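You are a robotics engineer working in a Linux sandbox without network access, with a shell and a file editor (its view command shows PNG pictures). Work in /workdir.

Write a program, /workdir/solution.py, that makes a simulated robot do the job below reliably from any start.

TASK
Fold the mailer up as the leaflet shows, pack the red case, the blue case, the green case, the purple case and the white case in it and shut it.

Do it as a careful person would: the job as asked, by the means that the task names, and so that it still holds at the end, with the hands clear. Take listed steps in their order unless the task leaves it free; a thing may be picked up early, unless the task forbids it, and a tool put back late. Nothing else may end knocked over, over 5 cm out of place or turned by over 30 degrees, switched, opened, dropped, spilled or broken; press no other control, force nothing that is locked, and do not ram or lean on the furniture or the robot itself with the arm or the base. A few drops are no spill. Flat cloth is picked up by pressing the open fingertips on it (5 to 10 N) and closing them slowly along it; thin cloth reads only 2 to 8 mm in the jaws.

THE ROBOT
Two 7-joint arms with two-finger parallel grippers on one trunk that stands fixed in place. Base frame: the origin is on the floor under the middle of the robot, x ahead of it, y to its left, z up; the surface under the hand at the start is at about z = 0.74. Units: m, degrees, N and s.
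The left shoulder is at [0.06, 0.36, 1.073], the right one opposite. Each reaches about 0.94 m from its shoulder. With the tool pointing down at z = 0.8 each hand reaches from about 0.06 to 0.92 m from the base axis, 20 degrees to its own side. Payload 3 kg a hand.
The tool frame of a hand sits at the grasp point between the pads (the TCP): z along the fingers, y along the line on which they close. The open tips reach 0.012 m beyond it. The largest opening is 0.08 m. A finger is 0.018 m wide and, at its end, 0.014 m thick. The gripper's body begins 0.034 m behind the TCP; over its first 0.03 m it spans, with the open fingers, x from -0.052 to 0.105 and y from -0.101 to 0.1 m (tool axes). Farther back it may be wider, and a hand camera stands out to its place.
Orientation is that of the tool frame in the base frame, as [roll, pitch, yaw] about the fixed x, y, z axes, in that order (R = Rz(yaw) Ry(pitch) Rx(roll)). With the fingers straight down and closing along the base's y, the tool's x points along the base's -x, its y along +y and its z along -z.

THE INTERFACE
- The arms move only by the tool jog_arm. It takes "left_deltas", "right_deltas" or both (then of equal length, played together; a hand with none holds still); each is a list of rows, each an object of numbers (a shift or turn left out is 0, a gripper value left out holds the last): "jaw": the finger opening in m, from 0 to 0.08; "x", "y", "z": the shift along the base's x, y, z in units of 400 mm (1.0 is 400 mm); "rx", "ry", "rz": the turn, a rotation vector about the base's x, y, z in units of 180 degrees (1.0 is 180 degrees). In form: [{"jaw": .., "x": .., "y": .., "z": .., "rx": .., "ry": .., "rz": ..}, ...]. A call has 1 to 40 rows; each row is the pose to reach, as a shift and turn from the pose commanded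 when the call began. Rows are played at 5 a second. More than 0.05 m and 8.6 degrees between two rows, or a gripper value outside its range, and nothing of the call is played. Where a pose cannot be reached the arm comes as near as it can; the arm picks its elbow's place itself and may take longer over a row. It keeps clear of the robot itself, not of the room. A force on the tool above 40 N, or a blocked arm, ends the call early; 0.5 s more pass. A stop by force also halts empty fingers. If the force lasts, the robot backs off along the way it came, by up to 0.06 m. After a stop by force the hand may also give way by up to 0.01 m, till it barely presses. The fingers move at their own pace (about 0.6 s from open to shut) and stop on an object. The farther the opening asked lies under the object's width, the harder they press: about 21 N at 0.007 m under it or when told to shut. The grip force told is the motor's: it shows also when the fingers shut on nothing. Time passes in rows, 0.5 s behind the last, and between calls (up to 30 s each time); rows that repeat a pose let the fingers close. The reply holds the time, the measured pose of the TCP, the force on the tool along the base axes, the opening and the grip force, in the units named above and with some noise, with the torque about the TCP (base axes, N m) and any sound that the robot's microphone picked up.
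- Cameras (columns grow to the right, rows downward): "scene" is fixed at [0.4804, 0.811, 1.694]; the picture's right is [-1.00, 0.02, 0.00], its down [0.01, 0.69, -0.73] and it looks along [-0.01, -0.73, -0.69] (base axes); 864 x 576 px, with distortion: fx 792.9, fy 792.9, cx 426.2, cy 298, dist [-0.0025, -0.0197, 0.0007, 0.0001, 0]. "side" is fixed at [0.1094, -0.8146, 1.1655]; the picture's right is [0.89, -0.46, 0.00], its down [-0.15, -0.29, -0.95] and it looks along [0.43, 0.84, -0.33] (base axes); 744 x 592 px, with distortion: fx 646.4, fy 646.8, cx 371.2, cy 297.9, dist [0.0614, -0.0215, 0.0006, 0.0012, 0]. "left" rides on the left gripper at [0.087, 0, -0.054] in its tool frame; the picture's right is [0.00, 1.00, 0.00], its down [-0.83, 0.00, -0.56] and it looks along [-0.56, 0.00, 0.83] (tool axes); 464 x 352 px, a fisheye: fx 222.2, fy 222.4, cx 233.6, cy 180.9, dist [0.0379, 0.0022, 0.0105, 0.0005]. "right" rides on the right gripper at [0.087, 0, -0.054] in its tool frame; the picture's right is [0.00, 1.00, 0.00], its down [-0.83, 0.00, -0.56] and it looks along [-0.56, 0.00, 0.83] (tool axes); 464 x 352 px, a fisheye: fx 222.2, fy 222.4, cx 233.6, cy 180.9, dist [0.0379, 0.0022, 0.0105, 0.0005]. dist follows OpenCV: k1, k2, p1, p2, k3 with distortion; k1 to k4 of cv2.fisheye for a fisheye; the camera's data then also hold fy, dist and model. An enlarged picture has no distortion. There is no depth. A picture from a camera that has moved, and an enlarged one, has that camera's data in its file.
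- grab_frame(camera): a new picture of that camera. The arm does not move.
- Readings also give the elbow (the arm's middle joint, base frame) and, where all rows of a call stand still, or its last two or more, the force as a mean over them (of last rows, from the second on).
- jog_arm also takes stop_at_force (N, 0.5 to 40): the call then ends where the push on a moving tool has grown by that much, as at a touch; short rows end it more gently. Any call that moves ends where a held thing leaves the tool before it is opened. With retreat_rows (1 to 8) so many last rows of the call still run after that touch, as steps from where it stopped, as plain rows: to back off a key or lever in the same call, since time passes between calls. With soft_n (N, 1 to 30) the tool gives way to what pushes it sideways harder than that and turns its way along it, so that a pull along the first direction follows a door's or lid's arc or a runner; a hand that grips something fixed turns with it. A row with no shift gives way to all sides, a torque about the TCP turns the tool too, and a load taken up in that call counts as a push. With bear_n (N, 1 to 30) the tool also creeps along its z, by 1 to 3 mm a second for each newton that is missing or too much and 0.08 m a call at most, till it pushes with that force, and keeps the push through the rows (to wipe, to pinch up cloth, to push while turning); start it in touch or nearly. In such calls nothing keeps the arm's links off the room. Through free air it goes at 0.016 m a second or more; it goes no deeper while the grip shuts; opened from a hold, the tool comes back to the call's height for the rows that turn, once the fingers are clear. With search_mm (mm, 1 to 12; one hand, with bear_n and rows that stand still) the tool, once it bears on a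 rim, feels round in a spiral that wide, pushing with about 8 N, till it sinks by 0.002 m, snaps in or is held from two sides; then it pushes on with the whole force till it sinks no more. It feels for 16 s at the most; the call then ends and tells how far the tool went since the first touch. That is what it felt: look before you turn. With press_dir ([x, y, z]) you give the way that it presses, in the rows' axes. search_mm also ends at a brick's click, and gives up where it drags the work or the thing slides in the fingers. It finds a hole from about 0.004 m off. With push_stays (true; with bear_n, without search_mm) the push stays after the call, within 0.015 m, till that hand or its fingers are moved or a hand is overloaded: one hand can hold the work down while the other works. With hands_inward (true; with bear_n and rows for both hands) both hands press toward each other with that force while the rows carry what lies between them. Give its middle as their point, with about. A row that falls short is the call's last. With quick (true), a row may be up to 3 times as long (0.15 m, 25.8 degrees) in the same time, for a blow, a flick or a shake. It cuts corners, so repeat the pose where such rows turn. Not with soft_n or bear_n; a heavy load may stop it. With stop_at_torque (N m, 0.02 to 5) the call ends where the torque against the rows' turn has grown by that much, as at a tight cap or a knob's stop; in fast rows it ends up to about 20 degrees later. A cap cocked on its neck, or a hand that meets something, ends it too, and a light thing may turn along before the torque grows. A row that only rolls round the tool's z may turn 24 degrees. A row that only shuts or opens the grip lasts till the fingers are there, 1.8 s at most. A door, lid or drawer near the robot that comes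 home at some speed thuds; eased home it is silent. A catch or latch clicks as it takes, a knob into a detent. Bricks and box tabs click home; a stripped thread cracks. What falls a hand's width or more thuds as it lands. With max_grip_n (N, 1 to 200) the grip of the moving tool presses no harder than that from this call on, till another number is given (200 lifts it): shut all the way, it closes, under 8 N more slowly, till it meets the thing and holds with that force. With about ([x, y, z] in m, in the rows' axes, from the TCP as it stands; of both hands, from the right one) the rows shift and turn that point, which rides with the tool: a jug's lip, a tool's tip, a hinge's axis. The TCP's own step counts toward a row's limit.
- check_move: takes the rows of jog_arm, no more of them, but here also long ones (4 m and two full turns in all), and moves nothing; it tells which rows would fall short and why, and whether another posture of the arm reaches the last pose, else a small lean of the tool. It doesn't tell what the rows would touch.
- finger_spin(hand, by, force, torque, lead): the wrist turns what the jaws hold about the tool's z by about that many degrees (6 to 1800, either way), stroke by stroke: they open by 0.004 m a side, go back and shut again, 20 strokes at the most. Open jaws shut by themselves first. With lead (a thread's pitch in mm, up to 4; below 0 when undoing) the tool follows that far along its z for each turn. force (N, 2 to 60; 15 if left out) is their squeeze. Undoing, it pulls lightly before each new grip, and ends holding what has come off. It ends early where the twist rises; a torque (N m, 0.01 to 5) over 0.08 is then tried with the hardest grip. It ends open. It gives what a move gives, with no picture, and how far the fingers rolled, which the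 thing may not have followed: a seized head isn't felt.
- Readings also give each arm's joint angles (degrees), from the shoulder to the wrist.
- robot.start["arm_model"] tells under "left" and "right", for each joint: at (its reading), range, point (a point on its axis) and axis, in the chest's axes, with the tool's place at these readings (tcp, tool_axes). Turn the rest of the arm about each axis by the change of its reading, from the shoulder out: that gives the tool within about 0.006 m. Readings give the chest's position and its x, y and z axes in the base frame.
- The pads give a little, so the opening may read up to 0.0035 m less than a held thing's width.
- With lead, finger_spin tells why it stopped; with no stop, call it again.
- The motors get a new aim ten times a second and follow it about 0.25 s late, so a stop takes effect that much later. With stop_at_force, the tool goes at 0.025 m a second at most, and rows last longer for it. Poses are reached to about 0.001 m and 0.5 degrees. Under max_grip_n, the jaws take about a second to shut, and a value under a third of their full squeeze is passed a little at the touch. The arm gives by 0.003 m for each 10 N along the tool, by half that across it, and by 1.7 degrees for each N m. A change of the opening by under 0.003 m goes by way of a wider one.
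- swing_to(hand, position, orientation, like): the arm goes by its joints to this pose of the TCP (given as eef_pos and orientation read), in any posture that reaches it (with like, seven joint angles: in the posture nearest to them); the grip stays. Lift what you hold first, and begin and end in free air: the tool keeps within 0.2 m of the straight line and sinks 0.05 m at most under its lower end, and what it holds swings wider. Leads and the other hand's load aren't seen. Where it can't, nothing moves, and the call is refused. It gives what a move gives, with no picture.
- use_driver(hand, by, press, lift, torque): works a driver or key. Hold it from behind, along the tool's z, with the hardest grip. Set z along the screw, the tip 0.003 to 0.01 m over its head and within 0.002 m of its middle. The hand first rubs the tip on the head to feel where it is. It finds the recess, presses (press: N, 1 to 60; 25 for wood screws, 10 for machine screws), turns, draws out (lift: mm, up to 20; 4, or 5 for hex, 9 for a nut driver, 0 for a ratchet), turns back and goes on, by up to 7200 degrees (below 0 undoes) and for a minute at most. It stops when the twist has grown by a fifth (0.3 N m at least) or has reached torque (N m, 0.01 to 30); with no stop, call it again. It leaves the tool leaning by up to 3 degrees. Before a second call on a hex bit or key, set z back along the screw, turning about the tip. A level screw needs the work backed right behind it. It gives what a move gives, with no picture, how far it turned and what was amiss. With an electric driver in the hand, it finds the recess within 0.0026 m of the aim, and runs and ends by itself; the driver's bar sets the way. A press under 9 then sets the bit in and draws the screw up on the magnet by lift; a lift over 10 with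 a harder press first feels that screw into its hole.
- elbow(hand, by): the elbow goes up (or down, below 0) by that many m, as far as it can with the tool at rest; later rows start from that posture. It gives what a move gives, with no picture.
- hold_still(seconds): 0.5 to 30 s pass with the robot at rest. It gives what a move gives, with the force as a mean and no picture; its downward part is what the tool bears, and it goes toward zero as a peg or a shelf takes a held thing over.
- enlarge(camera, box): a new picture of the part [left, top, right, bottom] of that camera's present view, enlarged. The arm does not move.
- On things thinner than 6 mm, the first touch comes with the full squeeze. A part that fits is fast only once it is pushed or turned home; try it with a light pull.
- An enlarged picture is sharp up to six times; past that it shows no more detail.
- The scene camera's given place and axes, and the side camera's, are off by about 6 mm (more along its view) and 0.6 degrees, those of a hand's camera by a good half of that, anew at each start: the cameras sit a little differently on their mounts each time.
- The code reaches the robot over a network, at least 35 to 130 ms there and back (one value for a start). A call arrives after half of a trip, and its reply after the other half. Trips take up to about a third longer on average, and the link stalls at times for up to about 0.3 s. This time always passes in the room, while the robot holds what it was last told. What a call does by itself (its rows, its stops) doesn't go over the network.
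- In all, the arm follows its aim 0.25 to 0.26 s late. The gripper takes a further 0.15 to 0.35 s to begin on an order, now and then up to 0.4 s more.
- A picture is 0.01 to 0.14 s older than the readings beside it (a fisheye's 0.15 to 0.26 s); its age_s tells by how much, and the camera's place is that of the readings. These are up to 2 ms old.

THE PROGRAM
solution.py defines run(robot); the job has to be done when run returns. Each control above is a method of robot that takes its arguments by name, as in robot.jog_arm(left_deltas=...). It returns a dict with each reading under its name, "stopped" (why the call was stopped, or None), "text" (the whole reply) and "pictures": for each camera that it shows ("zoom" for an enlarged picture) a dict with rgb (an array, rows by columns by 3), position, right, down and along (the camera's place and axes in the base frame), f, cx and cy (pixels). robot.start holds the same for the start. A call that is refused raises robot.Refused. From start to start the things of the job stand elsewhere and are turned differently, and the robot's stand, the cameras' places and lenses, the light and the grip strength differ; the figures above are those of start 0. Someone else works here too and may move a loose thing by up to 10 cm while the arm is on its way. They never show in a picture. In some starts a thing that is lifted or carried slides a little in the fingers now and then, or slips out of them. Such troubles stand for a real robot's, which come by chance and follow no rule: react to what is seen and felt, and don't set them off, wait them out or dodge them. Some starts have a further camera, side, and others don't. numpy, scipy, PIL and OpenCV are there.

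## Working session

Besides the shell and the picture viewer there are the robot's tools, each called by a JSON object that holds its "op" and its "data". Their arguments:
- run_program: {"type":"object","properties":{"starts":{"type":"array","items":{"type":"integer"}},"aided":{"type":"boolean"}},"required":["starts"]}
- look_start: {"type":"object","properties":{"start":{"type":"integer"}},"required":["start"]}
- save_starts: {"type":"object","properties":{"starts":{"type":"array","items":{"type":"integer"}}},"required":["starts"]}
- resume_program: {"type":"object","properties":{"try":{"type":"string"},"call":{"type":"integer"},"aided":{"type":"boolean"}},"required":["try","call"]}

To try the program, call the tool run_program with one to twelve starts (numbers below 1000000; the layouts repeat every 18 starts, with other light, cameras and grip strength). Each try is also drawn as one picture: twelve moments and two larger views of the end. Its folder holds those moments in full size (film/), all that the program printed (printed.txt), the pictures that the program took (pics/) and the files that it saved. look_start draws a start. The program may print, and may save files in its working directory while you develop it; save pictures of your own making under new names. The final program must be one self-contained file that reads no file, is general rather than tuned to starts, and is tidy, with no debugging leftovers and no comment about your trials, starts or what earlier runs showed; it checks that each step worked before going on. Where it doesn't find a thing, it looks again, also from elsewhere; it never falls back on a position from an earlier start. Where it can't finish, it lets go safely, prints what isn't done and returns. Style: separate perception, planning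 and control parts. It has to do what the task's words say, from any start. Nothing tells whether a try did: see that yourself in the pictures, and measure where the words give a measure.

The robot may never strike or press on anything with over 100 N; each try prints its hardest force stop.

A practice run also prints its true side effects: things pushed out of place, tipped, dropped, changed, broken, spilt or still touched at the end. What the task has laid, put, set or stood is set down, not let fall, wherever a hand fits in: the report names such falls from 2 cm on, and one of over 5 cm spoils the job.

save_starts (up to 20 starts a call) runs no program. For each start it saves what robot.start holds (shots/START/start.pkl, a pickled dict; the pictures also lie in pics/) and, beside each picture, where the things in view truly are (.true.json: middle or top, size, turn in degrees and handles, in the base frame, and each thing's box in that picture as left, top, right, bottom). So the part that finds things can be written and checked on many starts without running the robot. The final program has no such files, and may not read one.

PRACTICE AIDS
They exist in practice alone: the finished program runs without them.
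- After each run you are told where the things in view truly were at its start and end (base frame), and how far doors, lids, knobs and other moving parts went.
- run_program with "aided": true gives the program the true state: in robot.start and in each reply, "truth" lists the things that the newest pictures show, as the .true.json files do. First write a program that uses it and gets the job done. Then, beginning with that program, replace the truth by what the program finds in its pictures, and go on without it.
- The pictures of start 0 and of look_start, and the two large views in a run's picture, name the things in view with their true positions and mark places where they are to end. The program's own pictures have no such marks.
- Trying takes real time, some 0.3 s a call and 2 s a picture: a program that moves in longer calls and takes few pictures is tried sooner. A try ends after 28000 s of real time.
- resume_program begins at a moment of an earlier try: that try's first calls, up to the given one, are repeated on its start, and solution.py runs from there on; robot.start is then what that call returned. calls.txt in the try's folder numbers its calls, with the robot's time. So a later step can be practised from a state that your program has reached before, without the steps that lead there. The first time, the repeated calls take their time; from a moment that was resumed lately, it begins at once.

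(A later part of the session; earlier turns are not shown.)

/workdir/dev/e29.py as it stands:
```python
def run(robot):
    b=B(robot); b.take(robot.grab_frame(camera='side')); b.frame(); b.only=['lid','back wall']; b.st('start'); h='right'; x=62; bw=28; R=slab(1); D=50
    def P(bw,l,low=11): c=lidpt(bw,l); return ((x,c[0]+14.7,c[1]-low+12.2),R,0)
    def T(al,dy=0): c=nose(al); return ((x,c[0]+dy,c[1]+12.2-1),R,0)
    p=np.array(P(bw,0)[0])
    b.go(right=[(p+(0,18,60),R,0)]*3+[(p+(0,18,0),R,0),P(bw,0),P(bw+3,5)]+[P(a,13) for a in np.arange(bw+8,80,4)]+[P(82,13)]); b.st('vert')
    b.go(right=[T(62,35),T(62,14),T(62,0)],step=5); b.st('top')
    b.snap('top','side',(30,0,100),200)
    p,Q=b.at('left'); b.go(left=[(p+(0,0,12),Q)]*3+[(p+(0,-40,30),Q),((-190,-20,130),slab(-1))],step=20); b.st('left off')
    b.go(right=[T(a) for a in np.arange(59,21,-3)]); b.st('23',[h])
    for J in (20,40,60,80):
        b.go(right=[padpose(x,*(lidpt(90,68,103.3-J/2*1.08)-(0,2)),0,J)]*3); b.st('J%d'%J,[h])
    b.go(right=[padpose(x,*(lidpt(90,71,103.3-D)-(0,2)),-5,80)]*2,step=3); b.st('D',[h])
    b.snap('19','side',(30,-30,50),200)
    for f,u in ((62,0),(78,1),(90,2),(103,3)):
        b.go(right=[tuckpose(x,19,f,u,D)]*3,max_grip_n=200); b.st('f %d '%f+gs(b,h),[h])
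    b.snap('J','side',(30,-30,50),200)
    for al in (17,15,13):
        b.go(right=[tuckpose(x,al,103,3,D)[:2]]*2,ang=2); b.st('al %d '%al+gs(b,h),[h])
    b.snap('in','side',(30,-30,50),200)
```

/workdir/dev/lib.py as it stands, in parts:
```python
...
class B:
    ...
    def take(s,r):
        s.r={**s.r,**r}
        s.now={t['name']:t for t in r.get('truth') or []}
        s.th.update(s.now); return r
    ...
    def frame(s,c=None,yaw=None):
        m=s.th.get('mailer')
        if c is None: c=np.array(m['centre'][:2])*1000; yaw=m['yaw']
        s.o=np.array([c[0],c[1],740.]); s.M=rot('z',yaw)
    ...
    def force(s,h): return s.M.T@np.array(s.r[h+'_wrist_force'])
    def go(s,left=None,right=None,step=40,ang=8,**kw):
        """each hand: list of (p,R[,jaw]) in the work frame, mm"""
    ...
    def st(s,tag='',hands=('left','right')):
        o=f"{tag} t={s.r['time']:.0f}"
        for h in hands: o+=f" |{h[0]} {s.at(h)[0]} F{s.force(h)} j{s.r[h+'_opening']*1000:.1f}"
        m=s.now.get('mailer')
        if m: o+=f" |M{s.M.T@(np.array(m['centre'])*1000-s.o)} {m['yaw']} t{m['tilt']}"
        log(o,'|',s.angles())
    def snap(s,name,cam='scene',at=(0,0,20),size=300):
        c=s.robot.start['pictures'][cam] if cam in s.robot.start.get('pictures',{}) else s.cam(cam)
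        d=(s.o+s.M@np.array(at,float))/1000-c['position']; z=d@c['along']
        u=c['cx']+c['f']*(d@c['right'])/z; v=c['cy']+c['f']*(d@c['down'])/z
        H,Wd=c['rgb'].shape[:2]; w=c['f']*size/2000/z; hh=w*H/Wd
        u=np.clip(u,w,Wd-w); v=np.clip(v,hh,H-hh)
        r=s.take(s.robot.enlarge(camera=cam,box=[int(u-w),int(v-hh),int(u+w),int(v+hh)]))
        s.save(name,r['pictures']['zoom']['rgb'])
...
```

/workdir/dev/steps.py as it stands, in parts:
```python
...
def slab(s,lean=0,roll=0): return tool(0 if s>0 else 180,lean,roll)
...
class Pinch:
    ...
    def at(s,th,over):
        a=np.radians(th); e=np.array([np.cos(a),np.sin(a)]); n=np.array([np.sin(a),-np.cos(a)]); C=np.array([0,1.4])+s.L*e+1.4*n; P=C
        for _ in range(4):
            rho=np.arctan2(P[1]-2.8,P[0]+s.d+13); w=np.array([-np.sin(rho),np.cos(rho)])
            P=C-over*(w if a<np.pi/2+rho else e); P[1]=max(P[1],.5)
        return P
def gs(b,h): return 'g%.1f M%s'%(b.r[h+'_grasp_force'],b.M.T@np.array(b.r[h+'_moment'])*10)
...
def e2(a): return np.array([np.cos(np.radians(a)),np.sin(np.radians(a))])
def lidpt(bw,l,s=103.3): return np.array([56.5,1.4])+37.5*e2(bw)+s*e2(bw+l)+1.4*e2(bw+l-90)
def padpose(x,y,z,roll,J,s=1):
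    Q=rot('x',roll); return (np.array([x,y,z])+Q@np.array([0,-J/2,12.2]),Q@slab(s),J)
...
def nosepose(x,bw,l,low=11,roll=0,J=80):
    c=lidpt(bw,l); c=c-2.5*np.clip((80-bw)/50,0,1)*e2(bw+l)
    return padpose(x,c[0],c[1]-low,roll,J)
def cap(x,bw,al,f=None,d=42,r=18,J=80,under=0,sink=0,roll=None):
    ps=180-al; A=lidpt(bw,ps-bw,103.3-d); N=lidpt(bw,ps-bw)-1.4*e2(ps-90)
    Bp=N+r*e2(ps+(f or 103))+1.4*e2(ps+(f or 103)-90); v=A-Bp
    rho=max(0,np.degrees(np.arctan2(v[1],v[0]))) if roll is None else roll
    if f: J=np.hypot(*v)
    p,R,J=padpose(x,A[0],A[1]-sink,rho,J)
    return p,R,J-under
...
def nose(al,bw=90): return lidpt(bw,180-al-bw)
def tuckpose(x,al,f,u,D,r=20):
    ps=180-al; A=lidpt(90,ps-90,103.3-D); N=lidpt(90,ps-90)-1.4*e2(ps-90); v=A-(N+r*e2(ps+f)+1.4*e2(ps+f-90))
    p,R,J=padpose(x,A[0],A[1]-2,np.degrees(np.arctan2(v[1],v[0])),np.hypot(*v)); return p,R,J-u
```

View /workdir/v/m.png

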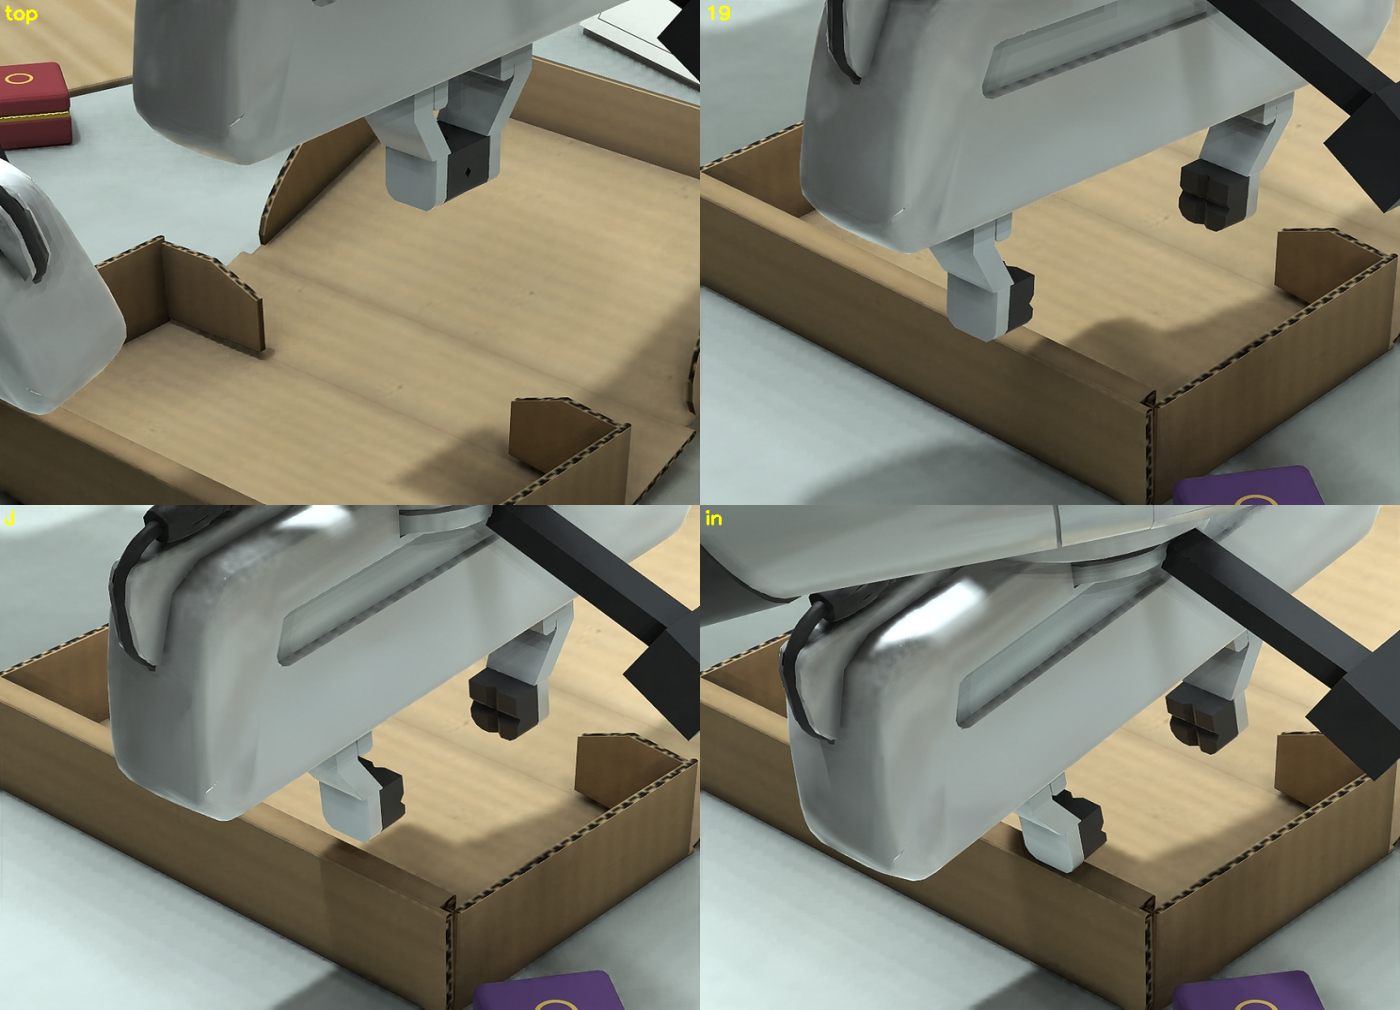

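```bash
cd /workdir && sed -i 's/x=62; bw=28;/x=62; bw=19;/; s/P(bw+3,5)\]+\[P(a,13) for a in np.arange(bw+8,80,4)\]/P(bw+3,3),P(bw+7,7)]+[P(a,min(13,a-18)) for a in np.arange(bw+11,80,4)]/' dev/e29.py && ./mk dev/steps.py dev/e29.py
```

```text
(no output)
```

{"op": "resume_program", "data": {"try": "041_start4", "call": 217, "aided": true}}

```text
start 4: the program ran to its end; ended at 499 s after 22 calls; force stops 0; side effects: parcel roll is still touched; picture: runs/048_start4/film.png
truly, at the start (base frame, m): mailer middle [0.547, 0.011, 0.741], turned -76.0 degrees; red case middle [0.559, 0.287, 0.753], turned -109.0 degrees; mailer inside top [0.549, 0.012, 0.743], turned -76.0 degrees; blue case middle [0.748, 0.236, 0.753], turned 63.0 degrees; green case middle [0.633, 0.238, 0.753], turned -141.0 degrees; purple case middle [0.435, -0.18, 0.753], turned -25.0 degrees; white case middle [0.752, -0.123, 0.753], turned 8.0 degrees; mailer right back ear middle [0.647, -0.083, 0.741], turned to 0.0 degrees (shut 90.0, open 0.0); mailer right side middle [0.575, -0.101, 0.741], turned to 0.0 degrees (shut 90.0, open 0.0); mailer right lid wing middle [0.716, -0.056, 0.741], turned to 0.0 degrees (shut 90.0, open 0.0); wooden cloth tray middle [0.564, -0.32, 0.76], turned -90.0 degrees; mailer right front ear middle [0.501, -0.118, 0.741], turned to 0.0 degrees (shut 90.0, open 0.0); mailer back wall middle [0.621, 0.029, 0.741], turned to -0.0 degrees (shut 90.0, open 0.0); mailer lid middle [0.689, 0.045, 0.741], turned to -0.0 degrees (shut 90.0, open 0.0); casting flask middle [0.734, 0.48, 0.816], turned 90.0 degrees; mailer lid flap middle [0.752, 0.061, 0.741], turned to 0.0 degrees (shut 90.0, open 0.0)
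truly, at the end (base frame, m): mailer middle [0.501, -0.005, 0.741], turned -74.0 degrees; red case middle [0.559, 0.287, 0.753], turned -109.0 degrees; mailer inside top [0.502, -0.005, 0.743], turned -74.0 degrees; blue case middle [0.748, 0.236, 0.753], turned 63.0 degrees; green case middle [0.633, 0.238, 0.753], turned -141.0 degrees; purple case middle [0.481, -0.154, 0.753], turned -21.0 degrees; white case middle [0.752, -0.123, 0.753], turned 8.0 degrees; mailer right front ear middle [0.47, -0.091, 0.761], turned to 89.4 degrees (shut 90.0, open 0.0); mailer right side middle [0.527, -0.098, 0.76], turned to 88.3 degrees (shut 90.0, open 0.0); mailer wall top middle [0.449, -0.02, 0.779], turned to 81.2 degrees (shut 90.0, open 0.0); mailer inner wall middle [0.453, -0.019, 0.761], turned to 97.5 degrees (shut 90.0, open 0.0); mailer front wall middle [0.446, -0.021, 0.76], turned to 89.3 degrees (shut 90.0, open 0.0); mailer right back ear middle [0.574, -0.063, 0.76], turned to 85.8 degrees (shut 90.0, open 0.0); mailer back wall middle [0.572, 0.015, 0.748], turned to 20.5 degrees (shut 90.0, open 0.0); mailer left side middle [0.474, 0.088, 0.76], turned to 88.3 degrees (shut 90.0, open 0.0); mailer left back ear middle [0.531, 0.082, 0.76], turned to 88.7 degrees (shut 90.0, open 0.0)
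truly, parts that move: mailer right back ear turns from 90 (shut) to 0 (open) degrees: 0 at the start, 0 to 85.8 on the way, 85.8 at the end; mailer right side turns from 90 (shut) to 0 (open) degrees: 0 at the start, 0 to 88.3 on the way, 88.3 at the end; mailer right lid wing turns from 90 (shut) to 0 (open) degrees: 0 at the start, 0 to 103 on the way, 103 at the end; mailer right front ear turns from 90 (shut) to 0 (open) degrees: 0 at the start, 0 to 89.4 on the way, 89.4 at the end; mailer back wall turns from 90 (shut) to 0 (open) degrees: -0 at the start, -0 to 20.5 on the way, 20.5 at the end; mailer lid turns from 90 (shut) to 0 (open) degrees: -0 at the start, -2.1 to 0.7 on the way, -2.1 at the end; mailer lid flap turns from 90 (shut) to 0 (open) degrees: 0 at the start, 0 to 65.7 on the way, 65.7 at the end; mailer left side turns from 90 (shut) to 0 (open) degrees: 88.3 at the start, 88.3 to 88.3 on the way, 88.3 at the end
```

```bash
cd /workdir && ./show; tail -22 runs/048*/calls.txt | cut -c1-150 | tr '\n' ';'
```

```text
/workdir/runs/048_start4
start t=467 |l [-83.8 -66.4  48.8] F[-3.7 -0.5 19.7] j0.0 |r [ 61.4 164.8 143.9] F[ 0.4  0.2 -0.3] j79.9 |M[0. 0. 2.] -74.0 t0 | lf=66 rlw=103
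vert t=473 |l [-83.3 -66.5  48.8] F[-2.4 -0.9 19.9] j0.0 |r [ 61.8  68.9 141.9] F[ 0.   0.4 -0.5] j0.0 |M[ 1.  -0.3  2. ] -74.0 t1 | l=-2 rlw=103
top t=476 |l [-83.1 -66.6  48.8] F[-3.2 -0.2 21. ] j0.0 |r [ 62.4   9.6 141.2] F[0.  0.5 0.4] j0.0 |M[1.2 0.7 2. ] -74.0 t1 | bw=20 rlw=103
left off t=480 |l [-191.3  -21.   122.7] F[0.4 0.4 0. ] j0.0 |r [ 62.5   9.7 140.9] F[-0.7 -0.3 -0.6] j0.0 |M[ 1.  -0.3  1. ] -74.0 t0 | bw=20 rlw=103
23 t=484 |r [ 62.6 -37.7  90.4] F[-0.1  0.1  0.1] j0.0 |M[ 1.  -0.3  1. ] -74.0 t0 | bw=20 rlw=103
J20 t=485 |r [ 61.6 -37.6  83.7] F[-0.3  0.2  0.2] j20.1 |M[ 1.  -0.3  1. ] -74.0 t0 | bw=20 rlw=103
J40 t=486 |r [ 61.7 -38.2  80.4] F[ 0.8 -0.2 -0.1] j40.1 |M[ 1.  -0.3  1. ] -74.0 t0 | bw=20 rlw=103
J60 t=487 |r [ 61.7 -38.3  76.4] F[ 0.5 -0.5  0.3] j59.6 |M[ 1.  -0.3  1. ] -74.0 t0 | bw=20 rlw=103
J80 t=488 |r [ 61.7 -38.   73.4] F[ 0.4  0.2 -0.8] j79.6 |M[ 1.  -0.3  1. ] -74.0 t0 | bw=20 rlw=103
D t=490 |r [ 62.1 -31.9  71.4] F[-0.3  0.4 -0.1] j79.6 |M[ 1.  -0.3  1. ] -74.0 t0 | bw=20 rlw=103
f 62 g0.0 M[-0.  -0.1 -0.1] t=491 |r [ 62.6 -23.9  68.9] F[-0.7  0.5  0.1] j63.0 |M[ 1.  -0.3  1. ] -74.0 t0 | bw=20
f 78 g0.0 M[-0.2 -0.1  0.1] t=492 |r [ 61.6 -22.1  67.4] F[-0.2 -0.  -0.2] j57.9 |M[ 1.  -0.3  1. ] -74.0 t0 | bw=20
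f 90 g0.1 M[-0.  -0.1 -0.1] t=494 |r [ 62.4 -21.2  65.9] F[ 1.2 -0.4 -0.2] j54.0 |M[ 1.  -0.3  1. ] -74.0 t0 | bw=20
f 103 g0.2 M[ 0.1  0.2 -0.2] t=496 |r [ 61.5 -19.8  66.1] F[-0.3  0.4 -0.5] j48.0 |M[ 1.  -0.3  1. ] -74.0 t0 | bw=20 rlw=103
al 17 g0.0 M[ 0.1 -0.1  0.2] t=497 |r [ 61.8 -20.8  62.1] F[ 0.1 -0.2 -0.8] j48.0 |M[ 1.  -0.3  1. ] -74.0 t0 | bw=20
al 15 g0.1 M[ 0.3 -0.1 -0.3] t=498 |r [ 62.4 -22.3  60. ] F[ 0.3  0.1 -0.3] j48.0 |M[ 1.  -0.3  1. ] -74.0 t0 | bw=20
al 13 g0.1 M[-1.5  0.   0.1] t=499 |r [ 62.5 -22.4  59. ] F[ 0.8 -0.9  5.1] j48.0 |M[0. 0. 1.] -74.0 t0 | bw=20

218 467.4 s grab_frame;219 472.6 s jog_arm;220 475.9 s jog_arm;221 475.9 s grab_frame;222 476.1 s enlarge;223 480.4 s jog_arm;224 483.6 s jog_arm;225 484.8 s jog_arm;226 485.9 s jog_arm;227 487.2 s jog_arm;228 488.3 s jog_arm;229 489.7 s jog_arm;230 489.9 s enlarge;231 491.1 s jog_arm;232 492.3 s jog_arm;233 494.0 s jog_arm;234 495.7 s jog_arm;235 495.8 s enlarge;236 496.9 s jog_arm;237 497.9 s jog_arm;238 498.9 s jog_arm;239 499.0 s enlarge;
```

View /workdir/v/m.png

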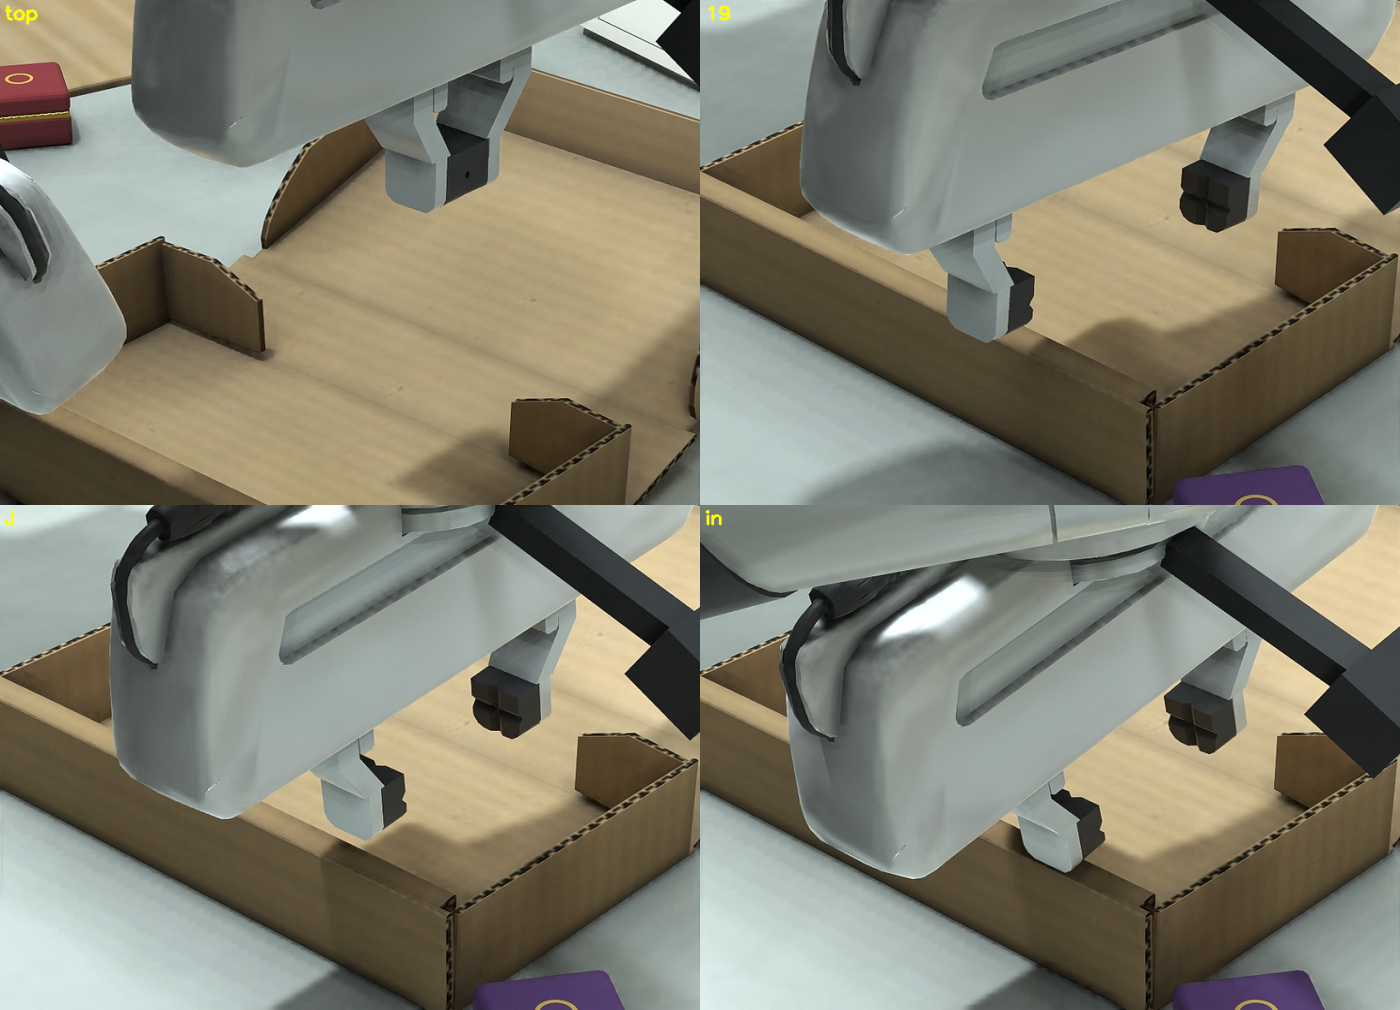

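```bash
cd /workdir && cat > dev/e29.py <<'EOF'
def run(robot):
    b=B(robot); b.take(robot.grab_frame(camera='side')); b.frame(); b.only=['lid','back wall']; b.st('start'); h='right'; x=62; bw=22; D=50
    def T(al,dy=0): c=nose(al); return padpose(x,c[0]+dy-8,c[1]-1,0,80)
    p=np.array(nosepose(x,bw,0)[0]); R=slab(1)
    b.go(right=[(p+(0,14,50),R,80),(p+(0,14,0),R),nosepose(x,bw,0),nosepose(x,bw+3,4)]+[nosepose(x,a,min(13,a-18)) for a in np.arange(bw+7,80,4)]+[nosepose(x,82,13)]); b.st('vert')
    b.go(right=[T(62,35),T(62,14),T(62,0)],step=5); b.st('top')
    if b.force(h)[2]<1: return
    b.snap('top','side',(30,0,100),200)
    p,Q=b.at('left'); b.go(left=[(p+(0,0,12),Q)]*3+[(p+(0,-40,30),Q),((-190,-20,130),slab(-1))],step=20); b.st('left off')
    b.go(right=[T(a) for a in np.arange(59,21,-3)]); b.st('23',[h])
    b.snap('23','side',(30,-30,50),200)
    b.go(right=[padpose(x,*(lidpt(90,68,103.3-d)-(0,2)),0,80) for d in (0,20,40)]+[padpose(x,*(lidpt(90,71,103.3-D)-(0,2)),-5,80)],step=4); b.st('D',[h])
    b.snap('19','side',(30,-30,50),200)
    for f,u in ((62,0),(78,1),(90,2),(103,3)):
        b.go(right=[tuckpose(x,19,f,u,D)]*3,max_grip_n=200); b.st('f %d '%f+gs(b,h),[h])
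    b.snap('J','side',(30,-30,50),200)
    for al in (17,15,13):
        b.go(right=[tuckpose(x,al,103,3,D)[:2]]*2,ang=2); b.st('al %d '%al+gs(b,h),[h])
    b.snap('in','side',(30,-30,50),200)
EOF
./mk dev/steps.py dev/e29.py
```

```text
(no output)
```

{"op": "resume_program", "data": {"try": "041_start4", "call": 217, "aided": true}}

```text
start 4: the program ran to its end; ended at 475 s after 3 calls; force stops 0; side effects: parcel roll is still touched; parcel lid is still touched; picture: runs/049_start4/film.png
truly, at the start (base frame, m): mailer middle [0.547, 0.011, 0.741], turned -76.0 degrees; red case middle [0.559, 0.287, 0.753], turned -109.0 degrees; mailer inside top [0.549, 0.012, 0.743], turned -76.0 degrees; blue case middle [0.748, 0.236, 0.753], turned 63.0 degrees; green case middle [0.633, 0.238, 0.753], turned -141.0 degrees; purple case middle [0.435, -0.18, 0.753], turned -25.0 degrees; white case middle [0.752, -0.123, 0.753], turned 8.0 degrees; mailer right back ear middle [0.647, -0.083, 0.741], turned to 0.0 degrees (shut 90.0, open 0.0); mailer right side middle [0.575, -0.101, 0.741], turned to 0.0 degrees (shut 90.0, open 0.0); mailer right lid wing middle [0.716, -0.056, 0.741], turned to 0.0 degrees (shut 90.0, open 0.0); wooden cloth tray middle [0.564, -0.32, 0.76], turned -90.0 degrees; mailer right front ear middle [0.501, -0.118, 0.741], turned to 0.0 degrees (shut 90.0, open 0.0); mailer back wall middle [0.621, 0.029, 0.741], turned to -0.0 degrees (shut 90.0, open 0.0); mailer lid middle [0.689, 0.045, 0.741], turned to -0.0 degrees (shut 90.0, open 0.0); casting flask middle [0.734, 0.48, 0.816], turned 90.0 degrees; mailer lid flap middle [0.752, 0.061, 0.741], turned to 0.0 degrees (shut 90.0, open 0.0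)
truly, at the end (base frame, m): mailer middle [0.501, -0.009, 0.751], turned -76.0 degrees; red case middle [0.559, 0.287, 0.753], turned -109.0 degrees; mailer inside top [0.502, -0.008, 0.753], turned -76.0 degrees; blue case middle [0.748, 0.236, 0.753], turned 63.0 degrees; green case middle [0.633, 0.238, 0.753], turned -141.0 degrees; purple case middle [0.481, -0.154, 0.753], turned -21.0 degrees; white case middle [0.752, -0.123, 0.753], turned 8.0 degrees; mailer lid flap middle [0.481, -0.014, 0.885], turned to 54.8 degrees (shut 90.0, open 0.0); mailer right lid wing middle [0.532, -0.093, 0.836], turned to 103.0 degrees (shut 90.0, open 0.0); mailer left side middle [0.473, 0.084, 0.769], turned to 88.3 degrees (shut 90.0, open 0.0); mailer wall top middle [0.444, -0.023, 0.779], turned to 81.2 degrees (shut 90.0, open 0.0); mailer front wall middle [0.444, -0.024, 0.76], turned to 90.8 degrees (shut 90.0, open 0.0); mailer inner wall middle [0.451, -0.022, 0.762], turned to 97.5 degrees (shut 90.0, open 0.0); mailer lid middle [0.521, -0.003, 0.841], turned to 21.9 degrees (shut 90.0, open 0.0); mailer left lid wing middle [0.486, 0.082, 0.835], turned to 92.0 degrees (shut 90.0, open 0.0); mailer left back ear middle [0.529, 0.077, 0.779], turned to 90.1 degrees (shut 90.0, open 0.0)
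truly, parts that move: mailer right back ear turns from 90 (shut) to 0 (open) degrees: 0 at the start, 0 to 88.6 on the way, 88.6 at the end; mailer right side turns from 90 (shut) to 0 (open) degrees: 0 at the start, 0 to 0 on the way, 0 at the end; mailer right lid wing turns from 90 (shut) to 0 (open) degrees: 0 at the start, 0 to 103 on the way, 103 at the end; mailer right front ear turns from 90 (shut) to 0 (open) degrees: 0 at the start, 0 to 0 on the way, 0 at the end; mailer back wall turns from 90 (shut) to 0 (open) degrees: -0 at the start, -0 to -0 on the way, -0 at the end; mailer lid turns from 90 (shut) to 0 (open) degrees: -0 at the start, -0 to 21.9 on the way, 21.9 at the end; mailer lid flap turns from 90 (shut) to 0 (open) degrees: 0 at the start, 0 to 65.7 on the way, 54.8 at the end; mailer left side turns from 90 (shut) to 0 (open) degrees: 88.3 at the start, 88.3 to 88.3 on the way, 88.3 at the end
```

```bash
cd /workdir && ./show; tail -22 runs/049*/calls.txt | cut -c1-150 | tr '\n' ';'
```

```text
/workdir/runs/049_start4
start t=467 |l [-83.8 -66.4  48.8] F[-3.7 -0.5 19.7] j0.0 |r [ 61.4 164.8 143.9] F[ 0.4  0.2 -0.3] j79.9 |M[0. 0. 2.] -74.0 t0 | lf=66 rlw=103
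vert t=472 |l [-83.1 -67.9  48.6] F[-3.6 -3.2 21.3] j0.0 |r [ 62.6  14.3 142.5] F[-0.7  1.3 -0.2] j79.9 |M[ 1.9 -0.6  5. ] -75.0 t3 | llw=92 l=9 lf=55 rlw=103
top t=475 |l [-82.3 -69.9  48.8] F[-3.  -7.6 21. ] j0.0 |r [ 62.3 -38.5 142. ] F[1.1 2.8 0.3] j79.9 |M[ 3.8 -1.1 11. ] -75.0 t10 | llw=92 l=22 lf=55 rlw=103

199 430.7 s jog_arm;200 433.6 s jog_arm;201 436.7 s jog_arm;202 439.3 s jog_arm;203 439.4 s enlarge;204 442.1 s hold_still;205 443.7 s jog_arm;206 445.7 s jog_arm;207 448.3 s jog_arm;208 449.9 s jog_arm;209 451.3 s jog_arm;210 454.5 s jog_arm;211 457.1 s jog_arm;212 459.7 s jog_arm;213 459.8 s grab_frame;214 460.0 s enlarge;215 463.8 s jog_arm;216 465.5 s jog_arm;217 467.3 s jog_arm;218 467.4 s grab_frame;219 472.1 s jog_arm;220 475.1 s jog_arm;
```

View /workdir/v/m.png

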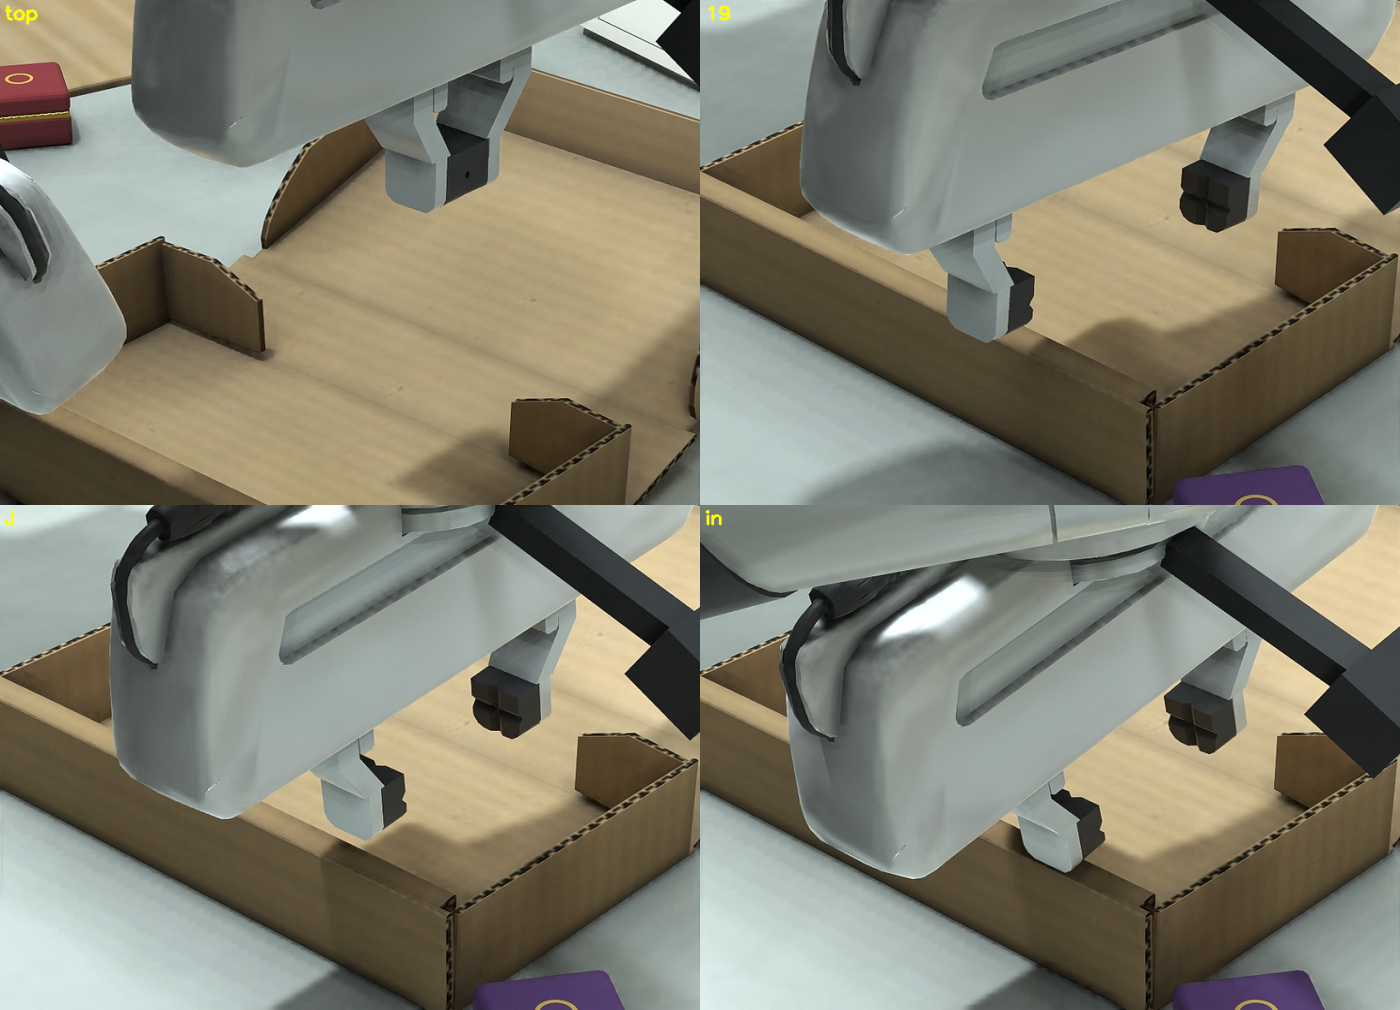

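```bash
cd /workdir && cat > dev/e30.py <<'EOF'
def run(robot):
    b=B(robot); b.take(robot.grab_frame(camera='side')); b.frame(); b.only=['lid','back wall']; b.st('start'); h='right'; x=62; D=52; K=55
    def T(al,dz=0): c=nose(al); return ((-78,c[0],c[1]+12.2+dz),slab(-1,6),0)
    b.go(left=[((-190,20,190),slab(-1,6)),T(70,30),T(70,3)]); b.go(left=[T(a) for a in (67,64,61,58)]); b.st('over')
    A=np.arange(56,19,-3)
    b.go(left=[T(a) for a in A],right=[cap(x,90,a,d=D,sink=-2,roll=np.interp(a,[20,40,56],[-5,0,-5])) for a in A]); b.st('20')
    b.snap('20','side',(30,-30,50),200)
    b.go(right=[padpose(x,*(lidpt(90,71,103.3-D)-(0,2)),-5,80)]*2,step=4); b.st('D',[h])
    b.go(left=[T(20,25),((-190,-20,130),slab(-1))]); b.st('left off')
    for f,u in ((62,0),(78,1),(90,2),(103,3)):
        b.go(right=[tuckpose(x,19,f,u,D)]*3,max_grip_n=200); b.st('f %d '%f+gs(b,h),[h])
    b.snap('J','side',(30,-30,50),200)
    for al in (17,15,13):
        b.go(right=[tuckpose(x,al,103,3,D)[:2]]*2,ang=2); b.st('al %d '%al+gs(b,h),[h])
    b.snap('in','side',(30,-30,50),200)
EOF
./mk dev/steps.py dev/e30.py
```

```text
(no output)
```

{"op": "resume_program", "data": {"try": "045_start4", "call": 227, "aided": true}}

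```text
start 4: the program ran to its end; ended at 501 s after 17 calls; force stops 0; side effects: parcel flap is still touched; picture: runs/050_start4/film.png
truly, at the start (base frame, m): mailer middle [0.547, 0.011, 0.741], turned -76.0 degrees; red case middle [0.559, 0.287, 0.753], turned -109.0 degrees; mailer inside top [0.549, 0.012, 0.743], turned -76.0 degrees; blue case middle [0.748, 0.236, 0.753], turned 63.0 degrees; green case middle [0.633, 0.238, 0.753], turned -141.0 degrees; purple case middle [0.435, -0.18, 0.753], turned -25.0 degrees; white case middle [0.752, -0.123, 0.753], turned 8.0 degrees; mailer right back ear middle [0.647, -0.083, 0.741], turned to 0.0 degrees (shut 90.0, open 0.0); mailer right side middle [0.575, -0.101, 0.741], turned to 0.0 degrees (shut 90.0, open 0.0); mailer right lid wing middle [0.716, -0.056, 0.741], turned to 0.0 degrees (shut 90.0, open 0.0); wooden cloth tray middle [0.564, -0.32, 0.76], turned -90.0 degrees; mailer right front ear middle [0.501, -0.118, 0.741], turned to 0.0 degrees (shut 90.0, open 0.0); mailer back wall middle [0.621, 0.029, 0.741], turned to -0.0 degrees (shut 90.0, open 0.0); mailer lid middle [0.689, 0.045, 0.741], turned to -0.0 degrees (shut 90.0, open 0.0); casting flask middle [0.734, 0.48, 0.816], turned 90.0 degrees; mailer lid flap middle [0.752, 0.061, 0.741], turned to 0.0 degrees (shut 90.0, open 0.0)
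truly, at the end (base frame, m): mailer middle [0.513, -0.004, 0.741], turned -74.0 degrees; red case middle [0.559, 0.287, 0.753], turned -109.0 degrees; blue case middle [0.748, 0.236, 0.753], turned 63.0 degrees; green case middle [0.633, 0.238, 0.753], turned -141.0 degrees; purple case middle [0.481, -0.154, 0.753], turned -21.0 degrees; white case middle [0.752, -0.123, 0.753], turned 8.0 degrees; mailer right front ear middle [0.482, -0.09, 0.761], turned to 90.8 degrees (shut 90.0, open 0.0); mailer right lid wing middle [0.537, -0.09, 0.774], turned to 103.0 degrees (shut 90.0, open 0.0); mailer right side middle [0.539, -0.098, 0.76], turned to 88.2 degrees (shut 90.0, open 0.0); mailer lid flap middle [0.459, -0.019, 0.783], turned to 56.4 degrees (shut 90.0, open 0.0); mailer wall top middle [0.462, -0.018, 0.779], turned to 81.3 degrees (shut 90.0, open 0.0); mailer inner wall middle [0.465, -0.017, 0.761], turned to 97.5 degrees (shut 90.0, open 0.0); mailer lid middle [0.518, -0.003, 0.786], turned to 80.7 degrees (shut 90.0, open 0.0); mailer front wall middle [0.458, -0.019, 0.76], turned to 90.5 degrees (shut 90.0, open 0.0); mailer right back ear middle [0.584, -0.063, 0.76], turned to 90.0 degrees (shut 90.0, open 0.0); mailer back wall middle [0.567, 0.011, 0.76], turned to 90.7 degrees (shut 90.0, open 0.0)
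truly, parts that move: mailer right back ear turns from 90 (shut) to 0 (open) degrees: 0 at the start, 0 to 90.1 on the way, 90 at the end; mailer right side turns from 90 (shut) to 0 (open) degrees: 0 at the start, 0 to 88.3 on the way, 88.2 at the end; mailer right lid wing turns from 90 (shut) to 0 (open) degrees: 0 at the start, 0 to 103 on the way, 103 at the end; mailer right front ear turns from 90 (shut) to 0 (open) degrees: 0 at the start, 0 to 90.8 on the way, 90.8 at the end; mailer back wall turns from 90 (shut) to 0 (open) degrees: -0 at the start, -0 to 90.7 on the way, 90.7 at the end; mailer lid turns from 90 (shut) to 0 (open) degrees: -0 at the start, -0 to 80.7 on the way, 80.7 at the end; mailer lid flap turns from 90 (shut) to 0 (open) degrees: 0 at the start, 0 to 80.8 on the way, 56.4 at the end; mailer left side turns from 90 (shut) to 0 (open) degrees: 88.3 at the start, 88.2 to 88.3 on the way, 88.2 at the end
```

```bash
cd /workdir && ./show; tail -18 runs/050*/calls.txt | cut -c1-150 | tr '\n' ';'
```

```text
/workdir/runs/050_start4
start t=481 |l [-192.2  -18.9  122.3] F[-0.8  0.5 -1. ] j0.0 |r [ 61.3  -0.7 101.2] F[-0.1 -0.8  7.6] j79.9 |M[0. 0. 1.] -75.0 t0 | llw=92 l=23 lf=66 rlw=103
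over t=484 |l [-77.3   2.6 140.8] F[0.8 0.7 1.9] j0.0 |r [61.3 -1.5 97.9] F[-0.1  0.7 -0.8] j79.9 |M[ 1.  -0.3  2. ] -75.0 t0 | llw=92 l=31 lf=66 rlw=103
20 t=488 |l [-77.5 -40.2  88. ] F[-0.1  0.   1. ] j0.0 |r [ 62.7 -30.5  72.9] F[ 1.4 -0.4 -0.4] j79.9 |M[ 0.7 -1.2  2. ] -76.0 t0 | llw=92 l=70 lf=66 rlw=103
D t=489 |r [ 62.7 -30.2  69.2] F[-0.  -0.8  3. ] j79.8 |M[ 0.7 -1.2  1. ] -76.0 t0 | llw=92 l=73 lf=66 rlw=103
left off t=490 |l [-191.4  -19.5  128.8] F[0.2 0.3 0.8] j0.0 |r [ 62.8 -30.2  69. ] F[0.9 0.1 2.3] j79.9 |M[ 0.7 -1.2  1. ] -76.0 t0 | l=73 lf=66 rlw=103
f 62 g0.1 M[ 0.8 -0.1 -0.3] t=492 |r [ 62.  -23.1  66.7] F[-0.  -0.4  1.9] j64.9 |M[ 0.4 -2.2  1. ] -76.0 t0 | l=74 lf=68 rlw=103
f 78 g0.5 M[ 0.6 -0.1  0. ] t=494 |r [ 62.6 -22.2  63.9] F[ 0.5 -0.   0.7] j60.4 |M[0.5 1.9 1. ] -75.0 t0 | l=76 lf=68 rlw=103
f 90 g0.5 M[0.5 0.1 0. ] t=495 |r [ 61.6 -21.6  63.8] F[-0.1 -0.2  2.5] j55.8 |M[-0.6  5.3  1. ] -75.0 t0 | l=76 lf=68 rlw=103
f 103 g0.5 M[0.1 0.1 0.2] t=497 |r [ 62.  -19.3  62.8] F[ 0. -1.  2.] j50.5 |M[-0.6  9.5  1. ] -74.0 t0 | l=78 lf=65 rlw=103
al 17 g0.8 M[-0.3 -0.3  0.6] t=498 |r [ 62.9 -20.9  60.6] F[ 0.5 -1.1  3.4] j50.5 |M[-0.1 11.4  1. ] -75.0 t0 | l=79 lf=60 rlw=103
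al 15 g1.1 M[-2.7 -0.1  0.3] t=499 |r [ 62.7 -21.7  59.6] F[ 1.6 -2.7  8.8] j50.8 |M[-0.1 11.4  1. ] -75.0 t0 | l=80 lf=57 rlw=103
al 13 g0.4 M[-2.7  0.6  0.1] t=500 |r [ 62.3 -21.6  57.8] F[-0.  -4.   9.6] j50.6 |M[-0.5 13.6  1. ] -74.0 t0 | l=81 lf=56 rlw=103

227 480.9 s jog_arm;228 481.0 s grab_frame;229 483.0 s jog_arm;230 484.4 s jog_arm;231 487.6 s jog_arm;232 487.7 s grab_frame;233 487.9 s enlarge;234 489.1 s jog_arm;235 490.5 s jog_arm;236 491.7 s jog_arm;237 493.6 s jog_arm;238 495.3 s jog_arm;239 497.2 s jog_arm;240 497.3 s enlarge;241 498.4 s jog_arm;242 499.4 s jog_arm;243 500.4 s jog_arm;244 500.5 s enlarge;
```

View /workdir/v/m.png

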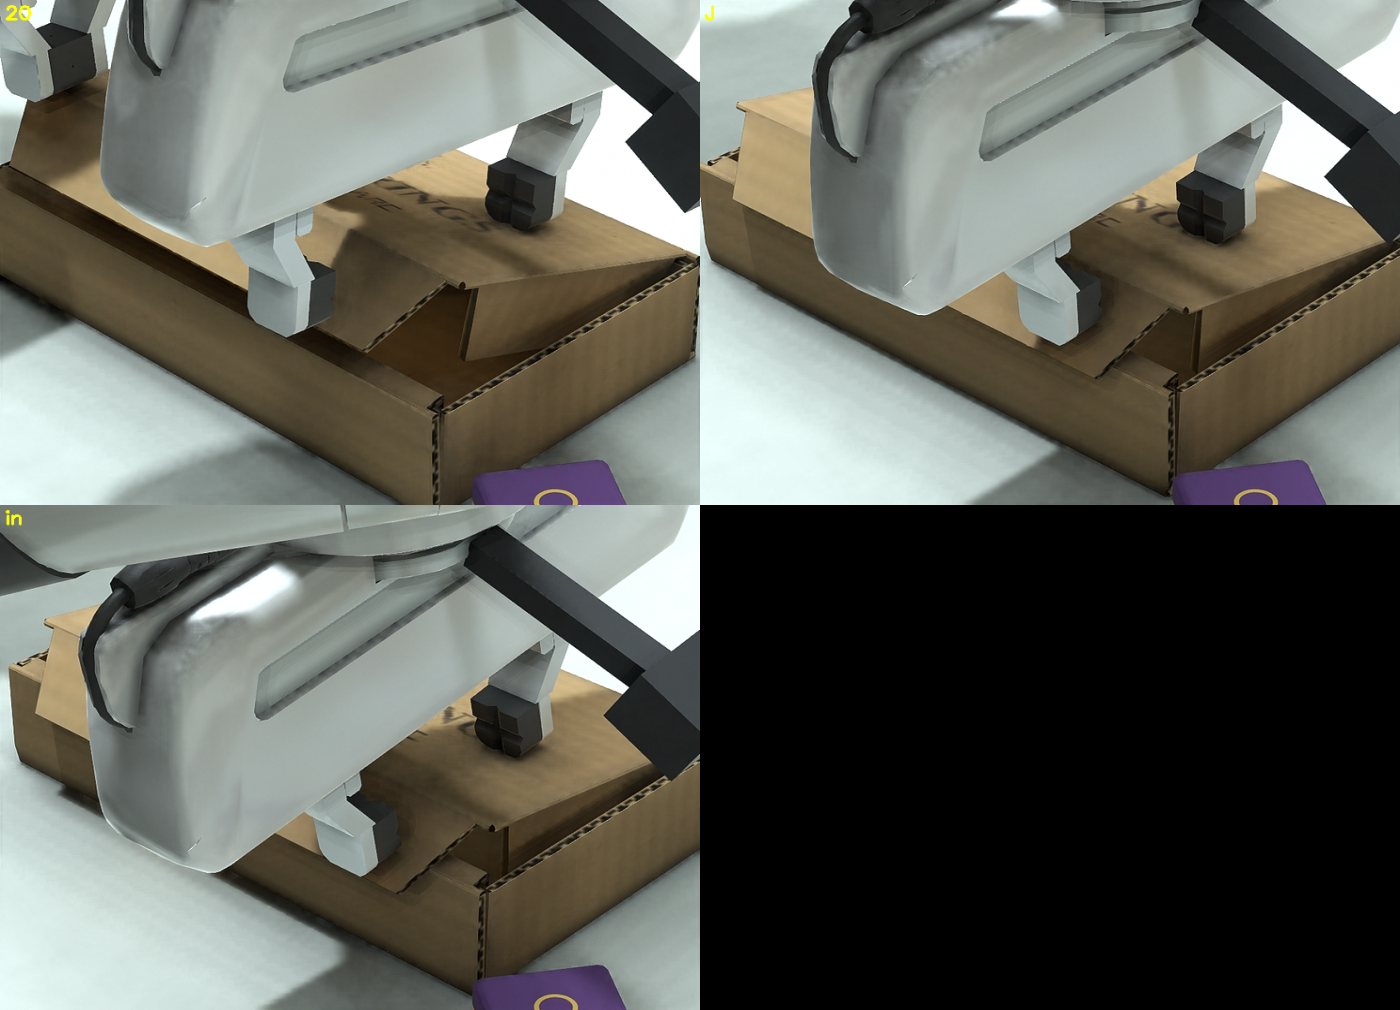

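```bash
cd /workdir && cat >> dev/steps.py <<'EOF'
def tuck(x,al,f,r,D,u=0,sink=2):
    ps=180-al; A=lidpt(90,ps-90,103.3-D)-(0,sink); N=lidpt(90,ps-90)-1.4*e2(ps-90); hT=max(0,r-28.2)
    v=A-(N+min(r,28.2)*e2(ps+f)+1.4*e2(ps+f-90)); J=np.sqrt(v@v-hT*hT)
    p,R,J=padpose(x,A[0],A[1],np.degrees(np.arctan2(v[1],v[0])+np.arctan2(hT,J)),J); return p,R,J-u
EOF
cat > dev/e31.py <<'EOF'
def run(robot):
    b=B(robot); b.take(robot.grab_frame(camera='side')); b.frame(); b.only=['lid','back wall']; b.st('start'); h='right'; x=62; D=52
    p,R,J=tuck(x,24,60,34,D,sink=0); A=lidpt(90,66,103.3-D)
    b.go(right=[padpose(x,*A,0,80),padpose(x,*A,4,80)],step=4); b.st('ready',[h]); b.snap('ready','side',(60,-30,50),150)
    for f,u in ((62,0),(74,1),(86,2),(96,2),(106,3)):
        b.go(right=[tuck(x,24,f,34,D,u,1)]*3,max_grip_n=200); b.st('f %d '%f+gs(b,h),[h])
    b.snap('J','side',(60,-30,50),150)
    for al,r in ((24,29),(22,25),(19,22),(16,19),(13,17)):
        b.go(right=[tuck(x,al,104,r,D,3)[:2]]*2,ang=2); b.st('al %d '%al+gs(b,h),[h])
    b.snap('in','side',(60,-30,50),150)
EOF
./mk dev/steps.py dev/e31.py
```

```text
(no output)
```

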